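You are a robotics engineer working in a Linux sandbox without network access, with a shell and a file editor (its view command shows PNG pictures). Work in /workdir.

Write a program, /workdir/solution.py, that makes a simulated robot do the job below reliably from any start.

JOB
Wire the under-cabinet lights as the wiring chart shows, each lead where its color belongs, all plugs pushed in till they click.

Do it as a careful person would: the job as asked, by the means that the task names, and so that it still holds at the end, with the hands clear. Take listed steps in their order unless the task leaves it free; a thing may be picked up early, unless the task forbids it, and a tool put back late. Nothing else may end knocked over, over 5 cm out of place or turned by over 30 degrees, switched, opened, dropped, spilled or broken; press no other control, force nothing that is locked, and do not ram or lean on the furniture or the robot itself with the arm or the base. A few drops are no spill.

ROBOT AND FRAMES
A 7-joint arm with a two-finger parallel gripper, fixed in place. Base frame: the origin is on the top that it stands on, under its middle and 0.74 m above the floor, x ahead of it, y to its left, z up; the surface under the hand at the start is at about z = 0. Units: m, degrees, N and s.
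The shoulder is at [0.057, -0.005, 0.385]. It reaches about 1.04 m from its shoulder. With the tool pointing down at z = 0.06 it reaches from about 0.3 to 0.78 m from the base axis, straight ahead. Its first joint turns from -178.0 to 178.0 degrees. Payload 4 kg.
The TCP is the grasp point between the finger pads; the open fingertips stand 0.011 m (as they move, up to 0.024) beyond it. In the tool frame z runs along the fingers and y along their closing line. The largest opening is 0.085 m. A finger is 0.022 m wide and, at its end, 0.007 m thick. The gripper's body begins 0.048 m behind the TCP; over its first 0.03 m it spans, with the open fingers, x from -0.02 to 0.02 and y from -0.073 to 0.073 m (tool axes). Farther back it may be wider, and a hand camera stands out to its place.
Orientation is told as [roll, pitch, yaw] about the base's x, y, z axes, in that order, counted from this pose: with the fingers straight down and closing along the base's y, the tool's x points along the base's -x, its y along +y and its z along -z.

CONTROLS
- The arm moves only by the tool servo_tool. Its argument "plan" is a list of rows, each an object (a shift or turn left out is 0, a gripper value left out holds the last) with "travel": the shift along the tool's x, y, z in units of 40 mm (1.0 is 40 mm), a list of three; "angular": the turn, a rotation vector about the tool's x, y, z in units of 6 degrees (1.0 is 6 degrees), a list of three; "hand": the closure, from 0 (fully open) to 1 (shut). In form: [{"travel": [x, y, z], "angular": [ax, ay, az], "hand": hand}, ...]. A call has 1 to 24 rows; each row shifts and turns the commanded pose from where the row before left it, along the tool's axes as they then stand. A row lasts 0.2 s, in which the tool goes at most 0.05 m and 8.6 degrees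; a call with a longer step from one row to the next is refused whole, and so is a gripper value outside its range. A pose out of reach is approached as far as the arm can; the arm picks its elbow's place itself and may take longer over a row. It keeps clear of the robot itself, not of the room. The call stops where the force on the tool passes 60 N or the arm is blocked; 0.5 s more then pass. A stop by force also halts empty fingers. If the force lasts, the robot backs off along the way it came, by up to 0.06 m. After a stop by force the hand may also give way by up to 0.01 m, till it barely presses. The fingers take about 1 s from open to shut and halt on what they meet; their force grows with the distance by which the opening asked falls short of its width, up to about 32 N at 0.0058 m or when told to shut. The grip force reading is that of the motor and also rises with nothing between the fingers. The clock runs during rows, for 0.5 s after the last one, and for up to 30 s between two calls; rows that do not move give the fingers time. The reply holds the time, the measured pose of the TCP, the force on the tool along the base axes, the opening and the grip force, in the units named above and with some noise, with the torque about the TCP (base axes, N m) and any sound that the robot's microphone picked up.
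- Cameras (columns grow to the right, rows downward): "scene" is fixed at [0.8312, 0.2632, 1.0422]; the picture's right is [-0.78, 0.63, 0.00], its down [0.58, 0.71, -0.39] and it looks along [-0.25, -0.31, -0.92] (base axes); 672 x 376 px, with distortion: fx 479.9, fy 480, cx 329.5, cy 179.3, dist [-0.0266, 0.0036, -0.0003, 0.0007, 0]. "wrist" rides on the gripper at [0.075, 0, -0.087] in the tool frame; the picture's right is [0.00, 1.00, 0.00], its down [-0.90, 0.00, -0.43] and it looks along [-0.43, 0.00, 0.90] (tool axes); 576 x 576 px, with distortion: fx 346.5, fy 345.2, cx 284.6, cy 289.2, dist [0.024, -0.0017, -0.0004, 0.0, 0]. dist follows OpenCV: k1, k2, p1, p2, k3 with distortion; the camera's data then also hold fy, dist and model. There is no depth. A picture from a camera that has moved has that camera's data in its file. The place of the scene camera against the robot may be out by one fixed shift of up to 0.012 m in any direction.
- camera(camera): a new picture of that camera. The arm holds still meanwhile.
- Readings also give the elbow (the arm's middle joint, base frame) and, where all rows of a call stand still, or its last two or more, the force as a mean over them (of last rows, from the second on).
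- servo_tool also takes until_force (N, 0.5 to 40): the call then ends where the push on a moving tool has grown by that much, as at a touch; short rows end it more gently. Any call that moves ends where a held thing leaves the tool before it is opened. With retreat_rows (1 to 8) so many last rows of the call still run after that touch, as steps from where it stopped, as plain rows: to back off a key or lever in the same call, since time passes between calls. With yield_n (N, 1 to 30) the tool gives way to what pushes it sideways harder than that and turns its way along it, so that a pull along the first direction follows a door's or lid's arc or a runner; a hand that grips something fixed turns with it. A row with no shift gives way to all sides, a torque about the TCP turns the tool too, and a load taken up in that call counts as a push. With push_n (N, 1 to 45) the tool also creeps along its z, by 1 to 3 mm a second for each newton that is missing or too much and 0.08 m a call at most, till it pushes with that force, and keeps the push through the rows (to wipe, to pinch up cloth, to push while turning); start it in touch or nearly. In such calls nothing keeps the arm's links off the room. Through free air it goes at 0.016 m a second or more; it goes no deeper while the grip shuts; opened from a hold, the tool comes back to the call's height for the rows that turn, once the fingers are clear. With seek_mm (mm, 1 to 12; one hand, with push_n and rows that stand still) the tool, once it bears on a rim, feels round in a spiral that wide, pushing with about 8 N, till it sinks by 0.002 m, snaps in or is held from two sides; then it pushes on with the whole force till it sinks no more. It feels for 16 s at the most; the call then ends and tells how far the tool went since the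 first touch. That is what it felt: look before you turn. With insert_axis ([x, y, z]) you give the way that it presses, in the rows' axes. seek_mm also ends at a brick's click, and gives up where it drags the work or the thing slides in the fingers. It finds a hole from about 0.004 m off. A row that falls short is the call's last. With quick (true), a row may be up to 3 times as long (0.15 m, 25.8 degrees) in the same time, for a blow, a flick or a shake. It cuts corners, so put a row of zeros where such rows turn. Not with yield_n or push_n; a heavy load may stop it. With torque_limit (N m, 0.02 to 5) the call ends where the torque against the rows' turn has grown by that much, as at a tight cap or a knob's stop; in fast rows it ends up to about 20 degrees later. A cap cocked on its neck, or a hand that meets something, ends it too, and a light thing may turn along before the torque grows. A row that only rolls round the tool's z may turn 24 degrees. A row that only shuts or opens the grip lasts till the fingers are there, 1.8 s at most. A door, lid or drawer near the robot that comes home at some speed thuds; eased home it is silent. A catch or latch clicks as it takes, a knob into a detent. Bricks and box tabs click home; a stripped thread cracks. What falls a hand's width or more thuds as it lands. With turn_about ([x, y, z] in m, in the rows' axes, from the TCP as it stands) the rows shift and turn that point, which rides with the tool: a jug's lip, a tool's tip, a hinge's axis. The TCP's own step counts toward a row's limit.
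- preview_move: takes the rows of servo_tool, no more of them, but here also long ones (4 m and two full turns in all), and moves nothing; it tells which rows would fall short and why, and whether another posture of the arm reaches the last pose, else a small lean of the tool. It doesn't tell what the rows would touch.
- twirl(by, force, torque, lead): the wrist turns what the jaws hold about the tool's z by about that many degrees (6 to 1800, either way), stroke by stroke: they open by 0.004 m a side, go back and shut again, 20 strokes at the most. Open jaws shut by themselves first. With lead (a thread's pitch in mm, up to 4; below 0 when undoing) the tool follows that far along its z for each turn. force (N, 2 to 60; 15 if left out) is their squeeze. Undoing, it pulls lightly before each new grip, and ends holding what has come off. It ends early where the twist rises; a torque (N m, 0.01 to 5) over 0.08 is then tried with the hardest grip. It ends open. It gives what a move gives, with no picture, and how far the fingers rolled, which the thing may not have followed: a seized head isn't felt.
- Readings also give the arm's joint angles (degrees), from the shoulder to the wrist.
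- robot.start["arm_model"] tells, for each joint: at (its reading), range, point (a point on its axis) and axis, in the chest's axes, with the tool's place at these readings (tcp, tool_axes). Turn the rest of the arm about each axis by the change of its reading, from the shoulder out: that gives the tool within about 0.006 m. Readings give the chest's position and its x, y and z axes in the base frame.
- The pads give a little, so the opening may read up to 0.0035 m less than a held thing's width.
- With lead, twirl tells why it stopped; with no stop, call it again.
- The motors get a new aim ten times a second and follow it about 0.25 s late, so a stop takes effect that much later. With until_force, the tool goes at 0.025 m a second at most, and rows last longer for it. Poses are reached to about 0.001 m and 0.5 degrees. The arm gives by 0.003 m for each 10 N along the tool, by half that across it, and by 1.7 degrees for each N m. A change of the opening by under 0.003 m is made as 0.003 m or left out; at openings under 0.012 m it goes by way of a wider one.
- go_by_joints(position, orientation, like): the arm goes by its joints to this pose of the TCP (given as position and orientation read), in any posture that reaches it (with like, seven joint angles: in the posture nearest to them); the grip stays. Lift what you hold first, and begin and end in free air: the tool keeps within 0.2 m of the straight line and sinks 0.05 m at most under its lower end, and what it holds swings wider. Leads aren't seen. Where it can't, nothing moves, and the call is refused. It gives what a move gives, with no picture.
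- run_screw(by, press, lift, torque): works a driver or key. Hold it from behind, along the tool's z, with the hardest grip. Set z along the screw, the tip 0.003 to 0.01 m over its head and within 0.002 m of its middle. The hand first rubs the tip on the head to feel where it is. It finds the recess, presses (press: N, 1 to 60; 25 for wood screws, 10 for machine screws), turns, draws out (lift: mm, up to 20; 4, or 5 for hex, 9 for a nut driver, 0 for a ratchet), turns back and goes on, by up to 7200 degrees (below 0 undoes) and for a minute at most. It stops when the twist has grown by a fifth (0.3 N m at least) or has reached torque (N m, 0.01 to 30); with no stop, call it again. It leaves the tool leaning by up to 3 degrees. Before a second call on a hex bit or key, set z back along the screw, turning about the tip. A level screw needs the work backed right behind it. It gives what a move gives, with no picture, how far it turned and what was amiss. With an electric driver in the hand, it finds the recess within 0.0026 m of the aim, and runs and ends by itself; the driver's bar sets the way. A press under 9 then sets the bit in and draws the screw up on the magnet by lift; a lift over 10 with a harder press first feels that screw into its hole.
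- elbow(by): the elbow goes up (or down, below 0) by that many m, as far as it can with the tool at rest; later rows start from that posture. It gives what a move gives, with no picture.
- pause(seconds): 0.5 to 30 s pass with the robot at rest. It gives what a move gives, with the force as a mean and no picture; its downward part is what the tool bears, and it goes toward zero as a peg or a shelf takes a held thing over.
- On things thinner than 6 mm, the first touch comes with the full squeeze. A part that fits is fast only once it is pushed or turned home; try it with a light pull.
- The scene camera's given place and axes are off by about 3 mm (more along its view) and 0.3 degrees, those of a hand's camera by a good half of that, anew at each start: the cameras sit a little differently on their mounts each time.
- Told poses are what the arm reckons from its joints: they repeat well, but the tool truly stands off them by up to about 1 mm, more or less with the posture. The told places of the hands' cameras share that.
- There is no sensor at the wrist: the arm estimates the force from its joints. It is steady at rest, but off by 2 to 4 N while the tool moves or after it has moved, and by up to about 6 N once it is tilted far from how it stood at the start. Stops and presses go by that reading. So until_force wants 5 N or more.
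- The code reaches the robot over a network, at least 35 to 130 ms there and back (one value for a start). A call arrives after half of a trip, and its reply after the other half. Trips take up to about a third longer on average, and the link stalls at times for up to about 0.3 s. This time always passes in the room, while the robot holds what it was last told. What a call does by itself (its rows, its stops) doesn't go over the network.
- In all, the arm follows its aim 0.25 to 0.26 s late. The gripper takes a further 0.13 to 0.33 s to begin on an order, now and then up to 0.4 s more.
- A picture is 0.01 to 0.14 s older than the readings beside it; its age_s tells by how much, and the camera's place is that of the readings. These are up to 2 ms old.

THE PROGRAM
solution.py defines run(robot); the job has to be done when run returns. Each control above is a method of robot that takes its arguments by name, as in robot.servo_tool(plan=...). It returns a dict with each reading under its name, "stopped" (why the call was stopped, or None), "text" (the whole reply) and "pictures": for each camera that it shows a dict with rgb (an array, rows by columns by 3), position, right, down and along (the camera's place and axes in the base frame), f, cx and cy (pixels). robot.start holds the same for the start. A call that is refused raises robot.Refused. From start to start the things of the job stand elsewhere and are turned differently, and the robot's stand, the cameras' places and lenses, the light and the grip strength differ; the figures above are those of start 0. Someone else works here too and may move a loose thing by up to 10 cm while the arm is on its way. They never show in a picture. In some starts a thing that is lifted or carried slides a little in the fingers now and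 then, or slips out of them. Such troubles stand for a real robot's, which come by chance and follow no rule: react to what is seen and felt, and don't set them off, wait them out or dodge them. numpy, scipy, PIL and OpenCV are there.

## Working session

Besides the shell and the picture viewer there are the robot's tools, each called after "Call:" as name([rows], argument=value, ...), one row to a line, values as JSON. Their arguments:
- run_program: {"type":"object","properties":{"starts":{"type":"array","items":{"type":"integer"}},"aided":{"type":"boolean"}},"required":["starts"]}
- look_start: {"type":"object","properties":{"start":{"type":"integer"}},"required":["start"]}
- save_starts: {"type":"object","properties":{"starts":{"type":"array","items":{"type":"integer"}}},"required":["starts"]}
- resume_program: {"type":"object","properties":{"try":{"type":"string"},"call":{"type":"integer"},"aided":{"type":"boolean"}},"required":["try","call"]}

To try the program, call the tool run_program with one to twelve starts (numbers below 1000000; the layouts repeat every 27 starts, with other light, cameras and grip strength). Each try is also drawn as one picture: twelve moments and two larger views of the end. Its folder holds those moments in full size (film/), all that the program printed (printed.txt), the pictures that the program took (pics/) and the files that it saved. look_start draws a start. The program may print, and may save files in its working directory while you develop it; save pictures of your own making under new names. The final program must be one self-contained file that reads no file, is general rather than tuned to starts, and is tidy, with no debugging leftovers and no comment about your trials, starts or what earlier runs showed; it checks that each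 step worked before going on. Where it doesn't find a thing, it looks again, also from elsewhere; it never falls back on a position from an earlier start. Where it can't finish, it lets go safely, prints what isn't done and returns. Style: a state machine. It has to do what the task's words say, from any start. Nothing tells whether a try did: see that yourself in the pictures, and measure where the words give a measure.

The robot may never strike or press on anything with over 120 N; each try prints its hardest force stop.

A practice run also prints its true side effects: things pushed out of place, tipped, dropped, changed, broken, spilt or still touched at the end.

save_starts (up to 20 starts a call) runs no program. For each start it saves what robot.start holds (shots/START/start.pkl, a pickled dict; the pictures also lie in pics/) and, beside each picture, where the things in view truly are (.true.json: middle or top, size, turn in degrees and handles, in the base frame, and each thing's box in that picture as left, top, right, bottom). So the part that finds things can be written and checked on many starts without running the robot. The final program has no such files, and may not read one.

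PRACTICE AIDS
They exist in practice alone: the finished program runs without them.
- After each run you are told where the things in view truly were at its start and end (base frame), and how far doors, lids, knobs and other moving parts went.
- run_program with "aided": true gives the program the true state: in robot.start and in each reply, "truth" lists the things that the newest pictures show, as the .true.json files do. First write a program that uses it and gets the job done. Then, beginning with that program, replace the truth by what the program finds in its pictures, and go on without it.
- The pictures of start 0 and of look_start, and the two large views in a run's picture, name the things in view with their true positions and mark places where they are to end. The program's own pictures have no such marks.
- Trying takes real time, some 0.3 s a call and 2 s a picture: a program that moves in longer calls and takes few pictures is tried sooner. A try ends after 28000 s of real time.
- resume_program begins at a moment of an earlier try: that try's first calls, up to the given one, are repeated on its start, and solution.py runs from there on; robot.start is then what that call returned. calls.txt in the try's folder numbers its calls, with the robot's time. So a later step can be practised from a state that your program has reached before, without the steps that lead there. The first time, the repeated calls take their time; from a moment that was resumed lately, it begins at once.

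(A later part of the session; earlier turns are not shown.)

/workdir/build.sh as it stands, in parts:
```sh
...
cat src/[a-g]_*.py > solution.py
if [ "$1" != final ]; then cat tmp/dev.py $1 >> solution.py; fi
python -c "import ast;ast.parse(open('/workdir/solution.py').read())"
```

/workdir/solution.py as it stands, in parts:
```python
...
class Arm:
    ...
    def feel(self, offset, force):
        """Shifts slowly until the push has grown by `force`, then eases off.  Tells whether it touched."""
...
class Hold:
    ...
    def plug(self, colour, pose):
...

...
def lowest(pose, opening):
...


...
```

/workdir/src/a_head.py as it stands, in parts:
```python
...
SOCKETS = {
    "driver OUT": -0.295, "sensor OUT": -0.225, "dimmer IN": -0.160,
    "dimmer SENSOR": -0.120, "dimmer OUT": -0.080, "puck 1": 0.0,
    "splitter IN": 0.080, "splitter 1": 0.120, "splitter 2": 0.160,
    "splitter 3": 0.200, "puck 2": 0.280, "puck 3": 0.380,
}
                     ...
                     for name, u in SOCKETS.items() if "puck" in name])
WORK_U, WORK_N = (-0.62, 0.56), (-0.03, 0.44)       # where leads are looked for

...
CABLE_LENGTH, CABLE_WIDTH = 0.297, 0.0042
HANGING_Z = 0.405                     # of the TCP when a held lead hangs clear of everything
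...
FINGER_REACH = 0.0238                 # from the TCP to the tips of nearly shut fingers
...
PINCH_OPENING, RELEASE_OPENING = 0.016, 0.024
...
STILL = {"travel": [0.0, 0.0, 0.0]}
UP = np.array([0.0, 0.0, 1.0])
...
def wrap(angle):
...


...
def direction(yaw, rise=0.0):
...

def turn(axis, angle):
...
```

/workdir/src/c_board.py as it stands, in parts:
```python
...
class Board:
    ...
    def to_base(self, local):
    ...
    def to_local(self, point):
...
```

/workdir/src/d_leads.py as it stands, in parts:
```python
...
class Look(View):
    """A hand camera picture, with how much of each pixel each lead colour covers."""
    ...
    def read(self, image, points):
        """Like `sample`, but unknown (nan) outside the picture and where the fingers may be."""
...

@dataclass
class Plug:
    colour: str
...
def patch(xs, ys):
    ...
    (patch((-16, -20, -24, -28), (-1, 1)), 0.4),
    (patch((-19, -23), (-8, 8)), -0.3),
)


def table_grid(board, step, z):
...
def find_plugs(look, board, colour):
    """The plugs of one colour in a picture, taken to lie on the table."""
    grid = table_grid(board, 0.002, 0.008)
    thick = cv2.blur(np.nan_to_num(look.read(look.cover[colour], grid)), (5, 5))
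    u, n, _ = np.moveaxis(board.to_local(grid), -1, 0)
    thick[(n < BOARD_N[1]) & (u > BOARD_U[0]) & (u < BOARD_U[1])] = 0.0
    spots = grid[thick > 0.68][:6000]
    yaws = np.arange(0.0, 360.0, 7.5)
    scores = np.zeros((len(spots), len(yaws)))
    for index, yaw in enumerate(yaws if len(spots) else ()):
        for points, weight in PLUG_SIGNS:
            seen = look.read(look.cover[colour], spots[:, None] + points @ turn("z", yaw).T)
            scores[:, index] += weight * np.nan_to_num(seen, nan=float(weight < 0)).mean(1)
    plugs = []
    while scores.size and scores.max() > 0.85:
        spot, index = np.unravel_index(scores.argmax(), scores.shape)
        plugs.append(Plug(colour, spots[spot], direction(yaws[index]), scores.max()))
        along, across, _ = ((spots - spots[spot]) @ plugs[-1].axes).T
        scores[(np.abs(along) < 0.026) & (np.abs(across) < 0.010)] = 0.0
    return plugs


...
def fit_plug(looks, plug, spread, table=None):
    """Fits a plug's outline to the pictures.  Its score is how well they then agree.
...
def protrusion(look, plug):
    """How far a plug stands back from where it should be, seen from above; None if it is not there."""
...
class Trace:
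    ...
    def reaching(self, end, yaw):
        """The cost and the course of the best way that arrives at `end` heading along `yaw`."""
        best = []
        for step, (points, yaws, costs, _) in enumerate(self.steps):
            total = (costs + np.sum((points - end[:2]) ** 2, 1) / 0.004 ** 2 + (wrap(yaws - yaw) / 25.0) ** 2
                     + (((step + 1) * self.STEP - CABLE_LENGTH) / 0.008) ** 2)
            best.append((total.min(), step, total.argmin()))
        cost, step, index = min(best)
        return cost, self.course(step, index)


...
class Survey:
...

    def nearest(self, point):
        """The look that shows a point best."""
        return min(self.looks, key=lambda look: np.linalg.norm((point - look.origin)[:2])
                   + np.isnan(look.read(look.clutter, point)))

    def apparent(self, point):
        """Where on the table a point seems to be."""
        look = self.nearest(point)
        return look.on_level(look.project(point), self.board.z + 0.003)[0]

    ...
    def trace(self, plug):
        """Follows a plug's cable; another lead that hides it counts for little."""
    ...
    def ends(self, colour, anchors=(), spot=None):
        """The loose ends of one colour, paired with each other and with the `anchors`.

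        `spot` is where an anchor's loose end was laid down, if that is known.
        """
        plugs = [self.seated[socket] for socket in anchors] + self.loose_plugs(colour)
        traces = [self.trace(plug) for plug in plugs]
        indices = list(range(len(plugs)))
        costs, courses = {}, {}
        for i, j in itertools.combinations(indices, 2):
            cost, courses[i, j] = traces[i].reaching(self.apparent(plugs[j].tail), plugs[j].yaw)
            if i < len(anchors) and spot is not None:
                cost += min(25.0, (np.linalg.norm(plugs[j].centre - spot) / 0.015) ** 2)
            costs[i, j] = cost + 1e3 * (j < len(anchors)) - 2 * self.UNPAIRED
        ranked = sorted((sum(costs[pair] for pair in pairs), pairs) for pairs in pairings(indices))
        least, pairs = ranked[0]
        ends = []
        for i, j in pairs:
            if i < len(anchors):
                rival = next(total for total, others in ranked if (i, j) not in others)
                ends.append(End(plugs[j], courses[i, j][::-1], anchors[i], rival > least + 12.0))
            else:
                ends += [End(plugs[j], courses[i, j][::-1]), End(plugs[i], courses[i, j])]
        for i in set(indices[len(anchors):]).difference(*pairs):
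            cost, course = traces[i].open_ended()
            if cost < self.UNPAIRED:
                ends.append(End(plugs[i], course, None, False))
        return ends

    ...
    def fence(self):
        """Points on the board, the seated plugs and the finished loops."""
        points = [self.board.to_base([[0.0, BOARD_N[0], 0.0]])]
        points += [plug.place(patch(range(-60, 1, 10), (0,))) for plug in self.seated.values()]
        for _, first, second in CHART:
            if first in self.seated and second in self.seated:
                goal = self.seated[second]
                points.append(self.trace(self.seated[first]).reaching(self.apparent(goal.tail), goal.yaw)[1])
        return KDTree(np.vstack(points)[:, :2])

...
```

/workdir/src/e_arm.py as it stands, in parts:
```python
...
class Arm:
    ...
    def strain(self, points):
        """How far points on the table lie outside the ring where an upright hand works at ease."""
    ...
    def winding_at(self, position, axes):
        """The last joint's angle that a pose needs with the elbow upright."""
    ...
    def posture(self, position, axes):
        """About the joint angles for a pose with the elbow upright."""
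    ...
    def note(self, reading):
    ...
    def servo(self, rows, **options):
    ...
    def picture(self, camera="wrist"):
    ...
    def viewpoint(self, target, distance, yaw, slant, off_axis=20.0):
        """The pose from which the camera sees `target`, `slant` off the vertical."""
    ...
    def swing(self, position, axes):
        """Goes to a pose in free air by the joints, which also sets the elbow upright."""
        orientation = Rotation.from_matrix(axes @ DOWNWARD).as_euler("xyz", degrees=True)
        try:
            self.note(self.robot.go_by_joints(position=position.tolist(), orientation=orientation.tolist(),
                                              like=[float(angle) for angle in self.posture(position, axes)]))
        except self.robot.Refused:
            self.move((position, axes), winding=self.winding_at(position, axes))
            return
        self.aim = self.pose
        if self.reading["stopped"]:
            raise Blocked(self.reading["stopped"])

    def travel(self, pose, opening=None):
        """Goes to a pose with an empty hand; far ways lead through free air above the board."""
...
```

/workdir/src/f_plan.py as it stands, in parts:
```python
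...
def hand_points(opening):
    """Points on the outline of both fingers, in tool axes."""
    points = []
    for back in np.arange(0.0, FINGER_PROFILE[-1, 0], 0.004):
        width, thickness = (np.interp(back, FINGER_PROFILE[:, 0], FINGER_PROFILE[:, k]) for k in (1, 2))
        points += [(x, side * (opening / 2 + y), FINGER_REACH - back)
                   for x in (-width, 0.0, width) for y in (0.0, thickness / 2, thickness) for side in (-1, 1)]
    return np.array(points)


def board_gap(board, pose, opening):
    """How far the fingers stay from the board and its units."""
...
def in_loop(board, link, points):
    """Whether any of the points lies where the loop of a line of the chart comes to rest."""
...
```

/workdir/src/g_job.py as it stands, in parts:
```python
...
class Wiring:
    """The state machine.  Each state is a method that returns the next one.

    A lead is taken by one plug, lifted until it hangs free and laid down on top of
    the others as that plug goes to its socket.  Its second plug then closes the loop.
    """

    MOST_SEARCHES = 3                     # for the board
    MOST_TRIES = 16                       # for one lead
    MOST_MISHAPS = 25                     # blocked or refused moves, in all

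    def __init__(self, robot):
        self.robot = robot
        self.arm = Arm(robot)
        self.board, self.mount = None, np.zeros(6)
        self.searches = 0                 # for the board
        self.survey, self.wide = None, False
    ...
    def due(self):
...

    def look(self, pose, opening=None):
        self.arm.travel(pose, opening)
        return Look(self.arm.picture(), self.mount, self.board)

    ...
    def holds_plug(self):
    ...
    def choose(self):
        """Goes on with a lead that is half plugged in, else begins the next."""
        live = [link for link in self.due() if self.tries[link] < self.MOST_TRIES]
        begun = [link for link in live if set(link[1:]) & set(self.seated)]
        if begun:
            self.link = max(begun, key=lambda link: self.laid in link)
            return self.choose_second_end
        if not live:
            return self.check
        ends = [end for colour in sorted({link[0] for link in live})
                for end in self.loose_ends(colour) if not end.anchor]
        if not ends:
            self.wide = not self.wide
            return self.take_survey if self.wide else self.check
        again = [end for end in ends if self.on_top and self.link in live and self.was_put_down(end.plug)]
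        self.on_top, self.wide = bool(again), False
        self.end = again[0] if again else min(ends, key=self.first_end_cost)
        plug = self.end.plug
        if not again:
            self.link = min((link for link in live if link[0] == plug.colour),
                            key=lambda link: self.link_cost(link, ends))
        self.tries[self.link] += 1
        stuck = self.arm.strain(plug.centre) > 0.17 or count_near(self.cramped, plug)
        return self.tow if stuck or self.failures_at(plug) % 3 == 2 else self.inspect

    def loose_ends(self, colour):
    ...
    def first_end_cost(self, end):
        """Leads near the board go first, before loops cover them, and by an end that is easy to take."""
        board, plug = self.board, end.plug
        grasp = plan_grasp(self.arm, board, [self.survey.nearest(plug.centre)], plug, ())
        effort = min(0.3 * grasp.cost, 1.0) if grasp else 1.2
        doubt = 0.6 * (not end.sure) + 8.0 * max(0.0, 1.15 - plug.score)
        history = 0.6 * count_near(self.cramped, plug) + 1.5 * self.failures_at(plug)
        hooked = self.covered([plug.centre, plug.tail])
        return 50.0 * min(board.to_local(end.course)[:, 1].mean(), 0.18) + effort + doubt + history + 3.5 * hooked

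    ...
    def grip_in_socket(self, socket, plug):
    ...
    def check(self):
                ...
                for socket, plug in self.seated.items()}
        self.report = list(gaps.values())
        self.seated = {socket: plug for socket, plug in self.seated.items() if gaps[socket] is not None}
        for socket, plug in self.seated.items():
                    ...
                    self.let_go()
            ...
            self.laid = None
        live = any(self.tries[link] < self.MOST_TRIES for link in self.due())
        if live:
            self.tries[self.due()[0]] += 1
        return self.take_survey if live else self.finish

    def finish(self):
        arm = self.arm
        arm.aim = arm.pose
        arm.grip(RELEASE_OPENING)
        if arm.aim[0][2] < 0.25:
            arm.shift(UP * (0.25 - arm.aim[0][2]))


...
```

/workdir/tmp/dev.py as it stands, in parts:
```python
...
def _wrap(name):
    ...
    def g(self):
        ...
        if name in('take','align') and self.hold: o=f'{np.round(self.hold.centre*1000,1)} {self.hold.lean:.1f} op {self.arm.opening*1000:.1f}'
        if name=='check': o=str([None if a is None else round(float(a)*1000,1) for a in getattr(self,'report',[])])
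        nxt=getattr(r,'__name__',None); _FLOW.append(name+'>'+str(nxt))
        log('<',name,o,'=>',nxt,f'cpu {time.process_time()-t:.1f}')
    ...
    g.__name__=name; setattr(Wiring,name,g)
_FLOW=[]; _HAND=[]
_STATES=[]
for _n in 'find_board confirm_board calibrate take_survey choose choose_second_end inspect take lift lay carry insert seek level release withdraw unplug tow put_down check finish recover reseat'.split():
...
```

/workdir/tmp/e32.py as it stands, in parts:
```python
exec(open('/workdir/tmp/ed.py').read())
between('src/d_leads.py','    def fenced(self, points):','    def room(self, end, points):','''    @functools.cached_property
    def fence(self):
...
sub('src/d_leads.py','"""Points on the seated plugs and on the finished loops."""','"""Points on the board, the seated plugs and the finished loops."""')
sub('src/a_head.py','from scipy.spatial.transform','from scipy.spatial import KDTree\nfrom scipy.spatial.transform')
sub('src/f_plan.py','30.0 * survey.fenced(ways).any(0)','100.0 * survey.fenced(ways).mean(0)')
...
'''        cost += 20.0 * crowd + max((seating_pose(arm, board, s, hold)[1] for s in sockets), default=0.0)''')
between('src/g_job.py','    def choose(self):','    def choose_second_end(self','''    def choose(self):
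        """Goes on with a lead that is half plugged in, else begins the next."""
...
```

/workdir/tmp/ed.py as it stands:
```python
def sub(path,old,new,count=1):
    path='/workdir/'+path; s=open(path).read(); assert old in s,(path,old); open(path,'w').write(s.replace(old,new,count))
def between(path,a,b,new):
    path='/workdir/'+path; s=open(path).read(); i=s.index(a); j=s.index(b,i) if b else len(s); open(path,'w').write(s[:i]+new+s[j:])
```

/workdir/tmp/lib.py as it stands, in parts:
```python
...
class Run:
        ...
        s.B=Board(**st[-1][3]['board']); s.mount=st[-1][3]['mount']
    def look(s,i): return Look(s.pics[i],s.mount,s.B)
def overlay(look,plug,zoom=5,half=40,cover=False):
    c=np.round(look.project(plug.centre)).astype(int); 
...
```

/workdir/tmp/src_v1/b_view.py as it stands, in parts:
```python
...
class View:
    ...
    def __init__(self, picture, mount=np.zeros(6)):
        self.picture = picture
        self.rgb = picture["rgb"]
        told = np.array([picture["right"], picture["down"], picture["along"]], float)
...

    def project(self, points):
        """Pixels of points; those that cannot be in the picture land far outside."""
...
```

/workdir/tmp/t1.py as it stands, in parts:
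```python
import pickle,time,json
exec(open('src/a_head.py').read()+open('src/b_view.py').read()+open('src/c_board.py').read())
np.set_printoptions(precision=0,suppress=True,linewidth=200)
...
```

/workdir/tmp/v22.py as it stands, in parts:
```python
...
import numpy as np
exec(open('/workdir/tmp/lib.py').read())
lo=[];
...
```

```bash
cd /workdir && cat > tmp/e33.py <<'EOF'
exec(open('/workdir/tmp/ed.py').read())
sub('src/a_head.py','WORK_U, WORK_N = (-0.62, 0.56), (-0.03, 0.44)       # where leads are looked for','WORK_U, WORK_N = (-0.51, 0.51), (-0.03, 0.45)       # where leads are looked for')
sub('src/d_leads.py','            if cost < self.UNPAIRED:\n','            if cost < self.UNPAIRED or plugs[i].score > PLAIN_SCORE:\n')
sub('src/d_leads.py','''        for step, (points, yaws, costs, _) in enumerate(self.steps):
''','''        for step in range(len(self.steps) // 2, len(self.steps)):
            points, yaws, costs, _ = self.steps[step]
''')
sub('src/d_leads.py','''    (patch((-19, -23), (-8, 8)), -0.3),
)
''','''    (patch((-19, -23), (-8, 8)), -0.3),
)
LEAST_SCORE, PLAIN_SCORE = 0.85, 1.15     # sums of these signs: for a possible plug, for a plain one
''')
sub('src/d_leads.py','scores.max() > 0.85:','scores.max() > LEAST_SCORE:')
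sub('src/g_job.py','max(0.0, 1.15 - plug.score)','max(0.0, PLAIN_SCORE - plug.score)')
sub('src/g_job.py','        self.report = list(gaps.values())\n','')
sub('src/g_job.py','''        live = any(self.tries[link] < self.MOST_TRIES for link in self.due())
        if live:
            self.tries[self.due()[0]] += 1
        return self.take_survey if live else self.finish
''','''        self.tries.update(2 * self.due())
        return self.take_survey if self.live() else self.finish
''')
sub('src/g_job.py','''    def look(self, pose, opening=None):''','''    def live(self):
        return [link for link in self.due() if self.tries[link] < self.MOST_TRIES]

    def look(self, pose, opening=None):''')
sub('src/g_job.py','        live = [link for link in self.due() if self.tries[link] < self.MOST_TRIES]\n        begun','        live = self.live()\n        begun')
sub('src/g_job.py','MOST_TRIES = 16 ','MOST_TRIES = 20 ')
sub('src/g_job.py','''    def finish(self):
        arm = self.arm
        arm.aim = arm.pose
''','''    def finish(self):
        """Sets down whatever the hand still holds and lifts it clear."""
        arm = self.arm
        arm.aim = arm.pose
        if self.hold and self.holds_plug():
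            arm.feel(UP * (self.board.z + 0.003 - lowest(arm.aim, RELEASE_OPENING)), 6.0)
''')
s=open('tmp/dev.py').read()
s=s.replace("        if name=='check': o=str([None if a is None else round(float(a)*1000,1) for a in getattr(self,'report',[])])\n","        if name=='check': o=str([None if a is None else round(float(a)*1000,1) for a in _GAPS]); _GAPS.clear()\n")
s=s.replace("_FLOW=[]; _HAND=[]\n","_FLOW=[]; _HAND=[]; _GAPS=[]; _protrusion=protrusion\ndef protrusion(look,plug):\n    _GAPS.append(_protrusion(look,plug)); return _GAPS[-1]\n")
open('tmp/dev.py','w').write(s)
EOF
python tmp/e33.py && ./build.sh final && awk 'length>110{print FILENAME": "FNR": "length}' src/*.py | wc -l; awk 'length>100' solution.py | wc -l; which flake8 pyflakes black ruff pylint; python -m pyflakes --version; python - <<'EOF'
import ast,re
s=open('/workdir/solution.py').read(); t=ast.parse(s)
names=set()
for n in ast.walk(t):
    if isinstance(n,(ast.FunctionDef,ast.ClassDef)): names.add(n.name)
    if isinstance(n,ast.Name) and isinstance(n.ctx,ast.Store): names.add(n.id)
    if isinstance(n,ast.Attribute) and isinstance(n.ctx,ast.Store): names.add(n.attr)
    if isinstance(n,ast.alias): names.add(n.asname or n.name)
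    if isinstance(n,ast.arg): names.add(n.arg)
print([n for n in names if len(re.findall(r'\b'+n+r'\b',s))<2])
EOF
awk 'length>108{print FILENAME":"FNR": "$0}' src/*.py
```

```text
15
74
[]
src/d_leads.py:29:         self.seams = np.clip((0.9 - light / cv2.morphologyEx(light, cv2.MORPH_CLOSE, np.ones((5, 5)))) / 0.12, 0, 1)
src/d_leads.py:160:             pixels = np.round(look.project(now.centre)) + np.dstack(np.meshgrid(reach, reach)).reshape(-1, 2)
src/d_leads.py:187:                 if np.linalg.norm(plug.centre - expected.centre) < 0.025 and abs(plug.axis @ expected.axis) > 0.8]
src/d_leads.py:198:         plug.axis = direction(plug.yaw) if plug.colour == "black" else plug.axis      # its shadow hides its pitch
src/d_leads.py:199:         plug = fit_plug(looks, plug, (0.003, 0.003, 0.001, 8.0, 0.1 if plug.colour == "black" else 4.0), board.z)
src/d_leads.py:230:             cells = np.c_[points / 0.0012, yaws % 360.0 / 4.0][order].astype(np.int64) @ [1 << 40, 1 << 20, 1]
src/d_leads.py:252:             total = (costs + np.sum((points - end[:2]) ** 2, 1) / 0.004 ** 2 + (wrap(yaws - yaw) / 25.0) ** 2
src/d_leads.py:383:                 points.append(self.trace(self.seated[first]).reaching(self.apparent(goal.tail), goal.yaw)[1])
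src/e_arm.py:30:         self.shoulder = np.add(robot.start["chest position"], model["point"][0][:2] + [model["point"][1][2]])
src/e_arm.py:188:                                               like=[float(angle) for angle in self.posture(position, axes)]))
src/e_arm.py:199:         if np.linalg.norm((goal - start)[:2]) > 0.2 or Rotation.from_matrix(start_axes.T @ axes).magnitude() > 0.6:
src/f_plan.py:44:                    for x in (-width, 0.0, width) for y in (0.0, thickness / 2, thickness) for side in (-1, 1)]
src/f_plan.py:108:         if (hold.depth < 0.0005 or board_gap(board, pose, opening) < 0.001 or abs(arm.winding_at(*pose)) > 176.0
src/f_plan.py:131:             position = position + UP * (board.z + (0.0 if opening else CABLE_WIDTH) - lowest((position, axes), opening))
src/f_plan.py:182:         cost = (((abs(sweep) - 135.0) / 50.0) ** 2 + (max(0.0, 0.07 - room) / 0.03) ** 2 + 40.0 * arm.strain(spot)
src/g_job.py:157:             pictures.append(self.look(arm.viewpoint(target, distance, board.inward_yaw + swing, slant, 8.0)).picture)
src/g_job.py:225:         return 50.0 * min(board.to_local(end.course)[:, 1].mean(), 0.18) + effort + doubt + history + 3.5 * hooked
src/g_job.py:231:         return sum(in_loop(self.board, link, [plug.centre, plug.tail]) for plug in others) + 0.2 * self.tries[link]
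src/g_job.py:236:         end = next((end for end in self.loose_ends(self.link[0]) if end.anchor == anchor and end.sure), None)
src/g_job.py:300:         hover = board.to_base([SOCKETS[self.socket], 0.005, HANGING_Z]) + 0.335 * turn("z", 1.4 * slant) @ board.out
src/g_job.py:329:             arm.servo([STILL] * 2, push_n=25.0, seek_mm=6.0, insert_axis=(-self.board.out @ arm.aim[1]).tolist())
src/g_job.py:450:         gaps = {socket: protrusion(min(looks, key=lambda look: np.linalg.norm(plug.centre - look.origin)), plug)
src/g_job.py:456:                 if self.grip_in_socket(socket, Plug(plug.colour, plug.centre + gaps[socket] * board.out, plug.axis)):which: no flake8 in (/usr/local/sbin:/usr/local/bin:/usr/sbin:/usr/bin:/sbin:/bin)
which: no pyflakes in (/usr/local/sbin:/usr/local/bin:/usr/sbin:/usr/bin:/sbin:/bin)
which: no black in (/usr/local/sbin:/usr/local/bin:/usr/sbin:/usr/bin:/sbin:/bin)
which: no ruff in (/usr/local/sbin:/usr/local/bin:/usr/sbin:/usr/bin:/sbin:/bin)
which: no pylint in (/usr/local/sbin:/usr/local/bin:/usr/sbin:/usr/bin:/sbin:/bin)
python3.13: No module named pyflakes
```

```bash
cd /workdir && cat > tmp/e34.py <<'EOF'
exec(open('/workdir/tmp/ed.py').read())
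D,E,F,G='src/d_leads.py','src/e_arm.py','src/f_plan.py','src/g_job.py'
sub(D,'''        self.seams = np.clip((0.9 - light / cv2.morphologyEx(light, cv2.MORPH_CLOSE, np.ones((5, 5)))) / 0.12, 0, 1)
''','''        seam = 0.9 - light / cv2.morphologyEx(light, cv2.MORPH_CLOSE, np.ones((5, 5)))
        self.seams = np.clip(seam / 0.12, 0, 1)
''')
sub(D,'''            pixels = np.round(look.project(now.centre)) + np.dstack(np.meshgrid(reach, reach)).reshape(-1, 2)
''','''            square = np.dstack(np.meshgrid(reach, reach)).reshape(-1, 2)
            pixels = np.round(look.project(now.centre)) + square
''')
sub(D,'''                if np.linalg.norm(plug.centre - expected.centre) < 0.025 and abs(plug.axis @ expected.axis) > 0.8]
''','''                if np.linalg.norm(plug.centre - expected.centre) < 0.025
                and abs(plug.axis @ expected.axis) > 0.8]
''')
sub(D,'''        plug.axis = direction(plug.yaw) if plug.colour == "black" else plug.axis      # its shadow hides its pitch
        plug = fit_plug(looks, plug, (0.003, 0.003, 0.001, 8.0, 0.1 if plug.colour == "black" else 4.0), board.z)
''','''        pitch_spread = 4.0
        if plug.colour == "black":        # its shadow hides its pitch
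            plug.axis, pitch_spread = direction(plug.yaw), 0.1
        plug = fit_plug(looks, plug, (0.003, 0.003, 0.001, 8.0, pitch_spread), board.z)
''')
sub(D,'''            cells = np.c_[points / 0.0012, yaws % 360.0 / 4.0][order].astype(np.int64) @ [1 << 40, 1 << 20, 1]
            keep = order[np.sort(np.unique(cells, return_index=True)[1])[:2500]]
''','''            cells = np.c_[points / 0.0012, yaws % 360.0 / 4.0][order].astype(np.int64)
            firsts = np.unique(cells @ [1 << 40, 1 << 20, 1], return_index=True)[1]
            keep = order[np.sort(firsts)[:2500]]
''')
sub(D,'''            total = (costs + np.sum((points - end[:2]) ** 2, 1) / 0.004 ** 2 + (wrap(yaws - yaw) / 25.0) ** 2
''','''            total = (costs + np.sum((points - end[:2]) ** 2, 1) / 0.004 ** 2
                     + (wrap(yaws - yaw) / 25.0) ** 2
''')
sub(D,'''                goal = self.seated[second]
                points.append(self.trace(self.seated[first]).reaching(self.apparent(goal.tail), goal.yaw)[1])
''','''                trace, goal = self.trace(self.seated[first]), self.seated[second]
                points.append(trace.reaching(self.apparent(goal.tail), goal.yaw)[1])
''')
sub(E,'''        self.shoulder = np.add(robot.start["chest position"], model["point"][0][:2] + [model["point"][1][2]])
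''','''        first, second = model["point"][:2]
        self.shoulder = np.add(robot.start["chest position"], [first[0], first[1], second[2]])
''')
sub(E,'''        try:
            self.note(self.robot.go_by_joints(position=position.tolist(), orientation=orientation.tolist(),
                                              like=[float(angle) for angle in self.posture(position, axes)]))
''','''        like = [float(angle) for angle in self.posture(position, axes)]
        try:
            self.note(self.robot.go_by_joints(position=position.tolist(), orientation=orientation.tolist(),
                                              like=like))
''')
sub(E,'''        if np.linalg.norm((goal - start)[:2]) > 0.2 or Rotation.from_matrix(start_axes.T @ axes).magnitude() > 0.6:
''','''        angle = np.degrees(Rotation.from_matrix(start_axes.T @ axes).magnitude())
        if np.linalg.norm((goal - start)[:2]) > 0.2 or angle > 34.0:
''')
sub(F,'''        points += [(x, side * (opening / 2 + y), FINGER_REACH - back)
                   for x in (-width, 0.0, width) for y in (0.0, thickness / 2, thickness) for side in (-1, 1)]
''','''        points += [(x, side * (opening / 2 + y), FINGER_REACH - back) for side in (-1, 1)
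                   for x in (-width, 0.0, width) for y in (0.0, thickness / 2, thickness)]
''')
sub(F,'''        if (hold.depth < 0.0005 or board_gap(board, pose, opening) < 0.001 or abs(arm.winding_at(*pose)) > 176.0
''','''        if (hold.depth < 0.0005 or board_gap(board, pose, opening) < 0.001
                or abs(arm.winding_at(*pose)) > 176.0
''')
sub(F,'''            position = position + UP * (board.z + (0.0 if opening else CABLE_WIDTH) - lowest((position, axes), opening))
''','''            floor = board.z + (0.0 if opening else CABLE_WIDTH)
            position = position + UP * (floor - lowest((position, axes), opening))
''')
sub(F,'''        cost = (((abs(sweep) - 135.0) / 50.0) ** 2 + (max(0.0, 0.07 - room) / 0.03) ** 2 + 40.0 * arm.strain(spot)
''','''        cost = (((abs(sweep) - 135.0) / 50.0) ** 2 + (max(0.0, 0.07 - room) / 0.03) ** 2
                + 40.0 * arm.strain(spot)
''')
sub(G,'''            pictures.append(self.look(arm.viewpoint(target, distance, board.inward_yaw + swing, slant, 8.0)).picture)
''','''            arm.travel(arm.viewpoint(target, distance, board.inward_yaw + swing, slant, 8.0))
            pictures.append(arm.picture())
''')
sub('src/b_view.py','        self.picture = picture\n','')
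sub(G,'''        return 50.0 * min(board.to_local(end.course)[:, 1].mean(), 0.18) + effort + doubt + history + 3.5 * hooked
''','''        distance = min(board.to_local(end.course)[:, 1].mean(), 0.18)
        return 50.0 * distance + effort + doubt + history + 3.5 * hooked
''')
sub(G,'''        return sum(in_loop(self.board, link, [plug.centre, plug.tail]) for plug in others) + 0.2 * self.tries[link]
''','''        caught = sum(in_loop(self.board, link, [plug.centre, plug.tail]) for plug in others)
        return caught + 0.2 * self.tries[link]
''')
sub(G,'''        end = next((end for end in self.loose_ends(self.link[0]) if end.anchor == anchor and end.sure), None)
''','''        ends = self.loose_ends(self.link[0])
        end = next((end for end in ends if end.anchor == anchor and end.sure), None)
''')
sub(G,'''        hover = board.to_base([SOCKETS[self.socket], 0.005, HANGING_Z]) + 0.335 * turn("z", 1.4 * slant) @ board.out
''','''        way = turn("z", 1.4 * slant) @ board.out
        hover = board.to_base([SOCKETS[self.socket], 0.005, HANGING_Z]) + 0.335 * way
''')
sub(G,'''            arm.servo([STILL] * 2, push_n=25.0, seek_mm=6.0, insert_axis=(-self.board.out @ arm.aim[1]).tolist())
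''','''            inward = -self.board.out @ arm.aim[1]
            arm.servo([STILL] * 2, push_n=25.0, seek_mm=6.0, insert_axis=inward.tolist())
''')
sub(G,'''        gaps = {socket: protrusion(min(looks, key=lambda look: np.linalg.norm(plug.centre - look.origin)), plug)
                for socket, plug in self.seated.items()}
''','''        gaps = {socket: protrusion(nearest_look(looks, plug.centre), plug)
                for socket, plug in self.seated.items()}
''')
sub(G,'''                if self.grip_in_socket(socket, Plug(plug.colour, plug.centre + gaps[socket] * board.out, plug.axis)):
''','''                seen = Plug(plug.colour, plug.centre + gaps[socket] * board.out, plug.axis)
                if self.grip_in_socket(socket, seen):
''')
between(D,'    def nearest(self, point):','    def apparent(self, point):','')
sub(D,'look = self.nearest(point)','look = nearest_look(self.looks, point)')
sub(G,'[self.survey.nearest(plug.centre)]','[nearest_look(self.survey.looks, plug.centre)]')
sub(D,'''@dataclass
class Plug:''','''def nearest_look(looks, point):
    """The look that shows a point best."""
    return min(looks, key=lambda look: np.linalg.norm((point - look.origin)[:2])
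               + np.isnan(look.read(look.clutter, point)))


@dataclass
class Plug:''')
s=open('tmp/lib.py').read()
s=s.replace("    def look(s,i): return Look(s.pics[i],s.mount,s.B)","    def look(s,i):\n        L=Look(s.pics[i],s.mount,s.B); L.picture=s.pics[i]; return L")
open('tmp/lib.py','w').write(s)
EOF
python tmp/e34.py && ./build.sh && awk 'length>108{print FILENAME":"FNR": "$0}' src/*.py; grep -n "\.picture\b[^(]" src/*.py
```

```text
(no output)
```

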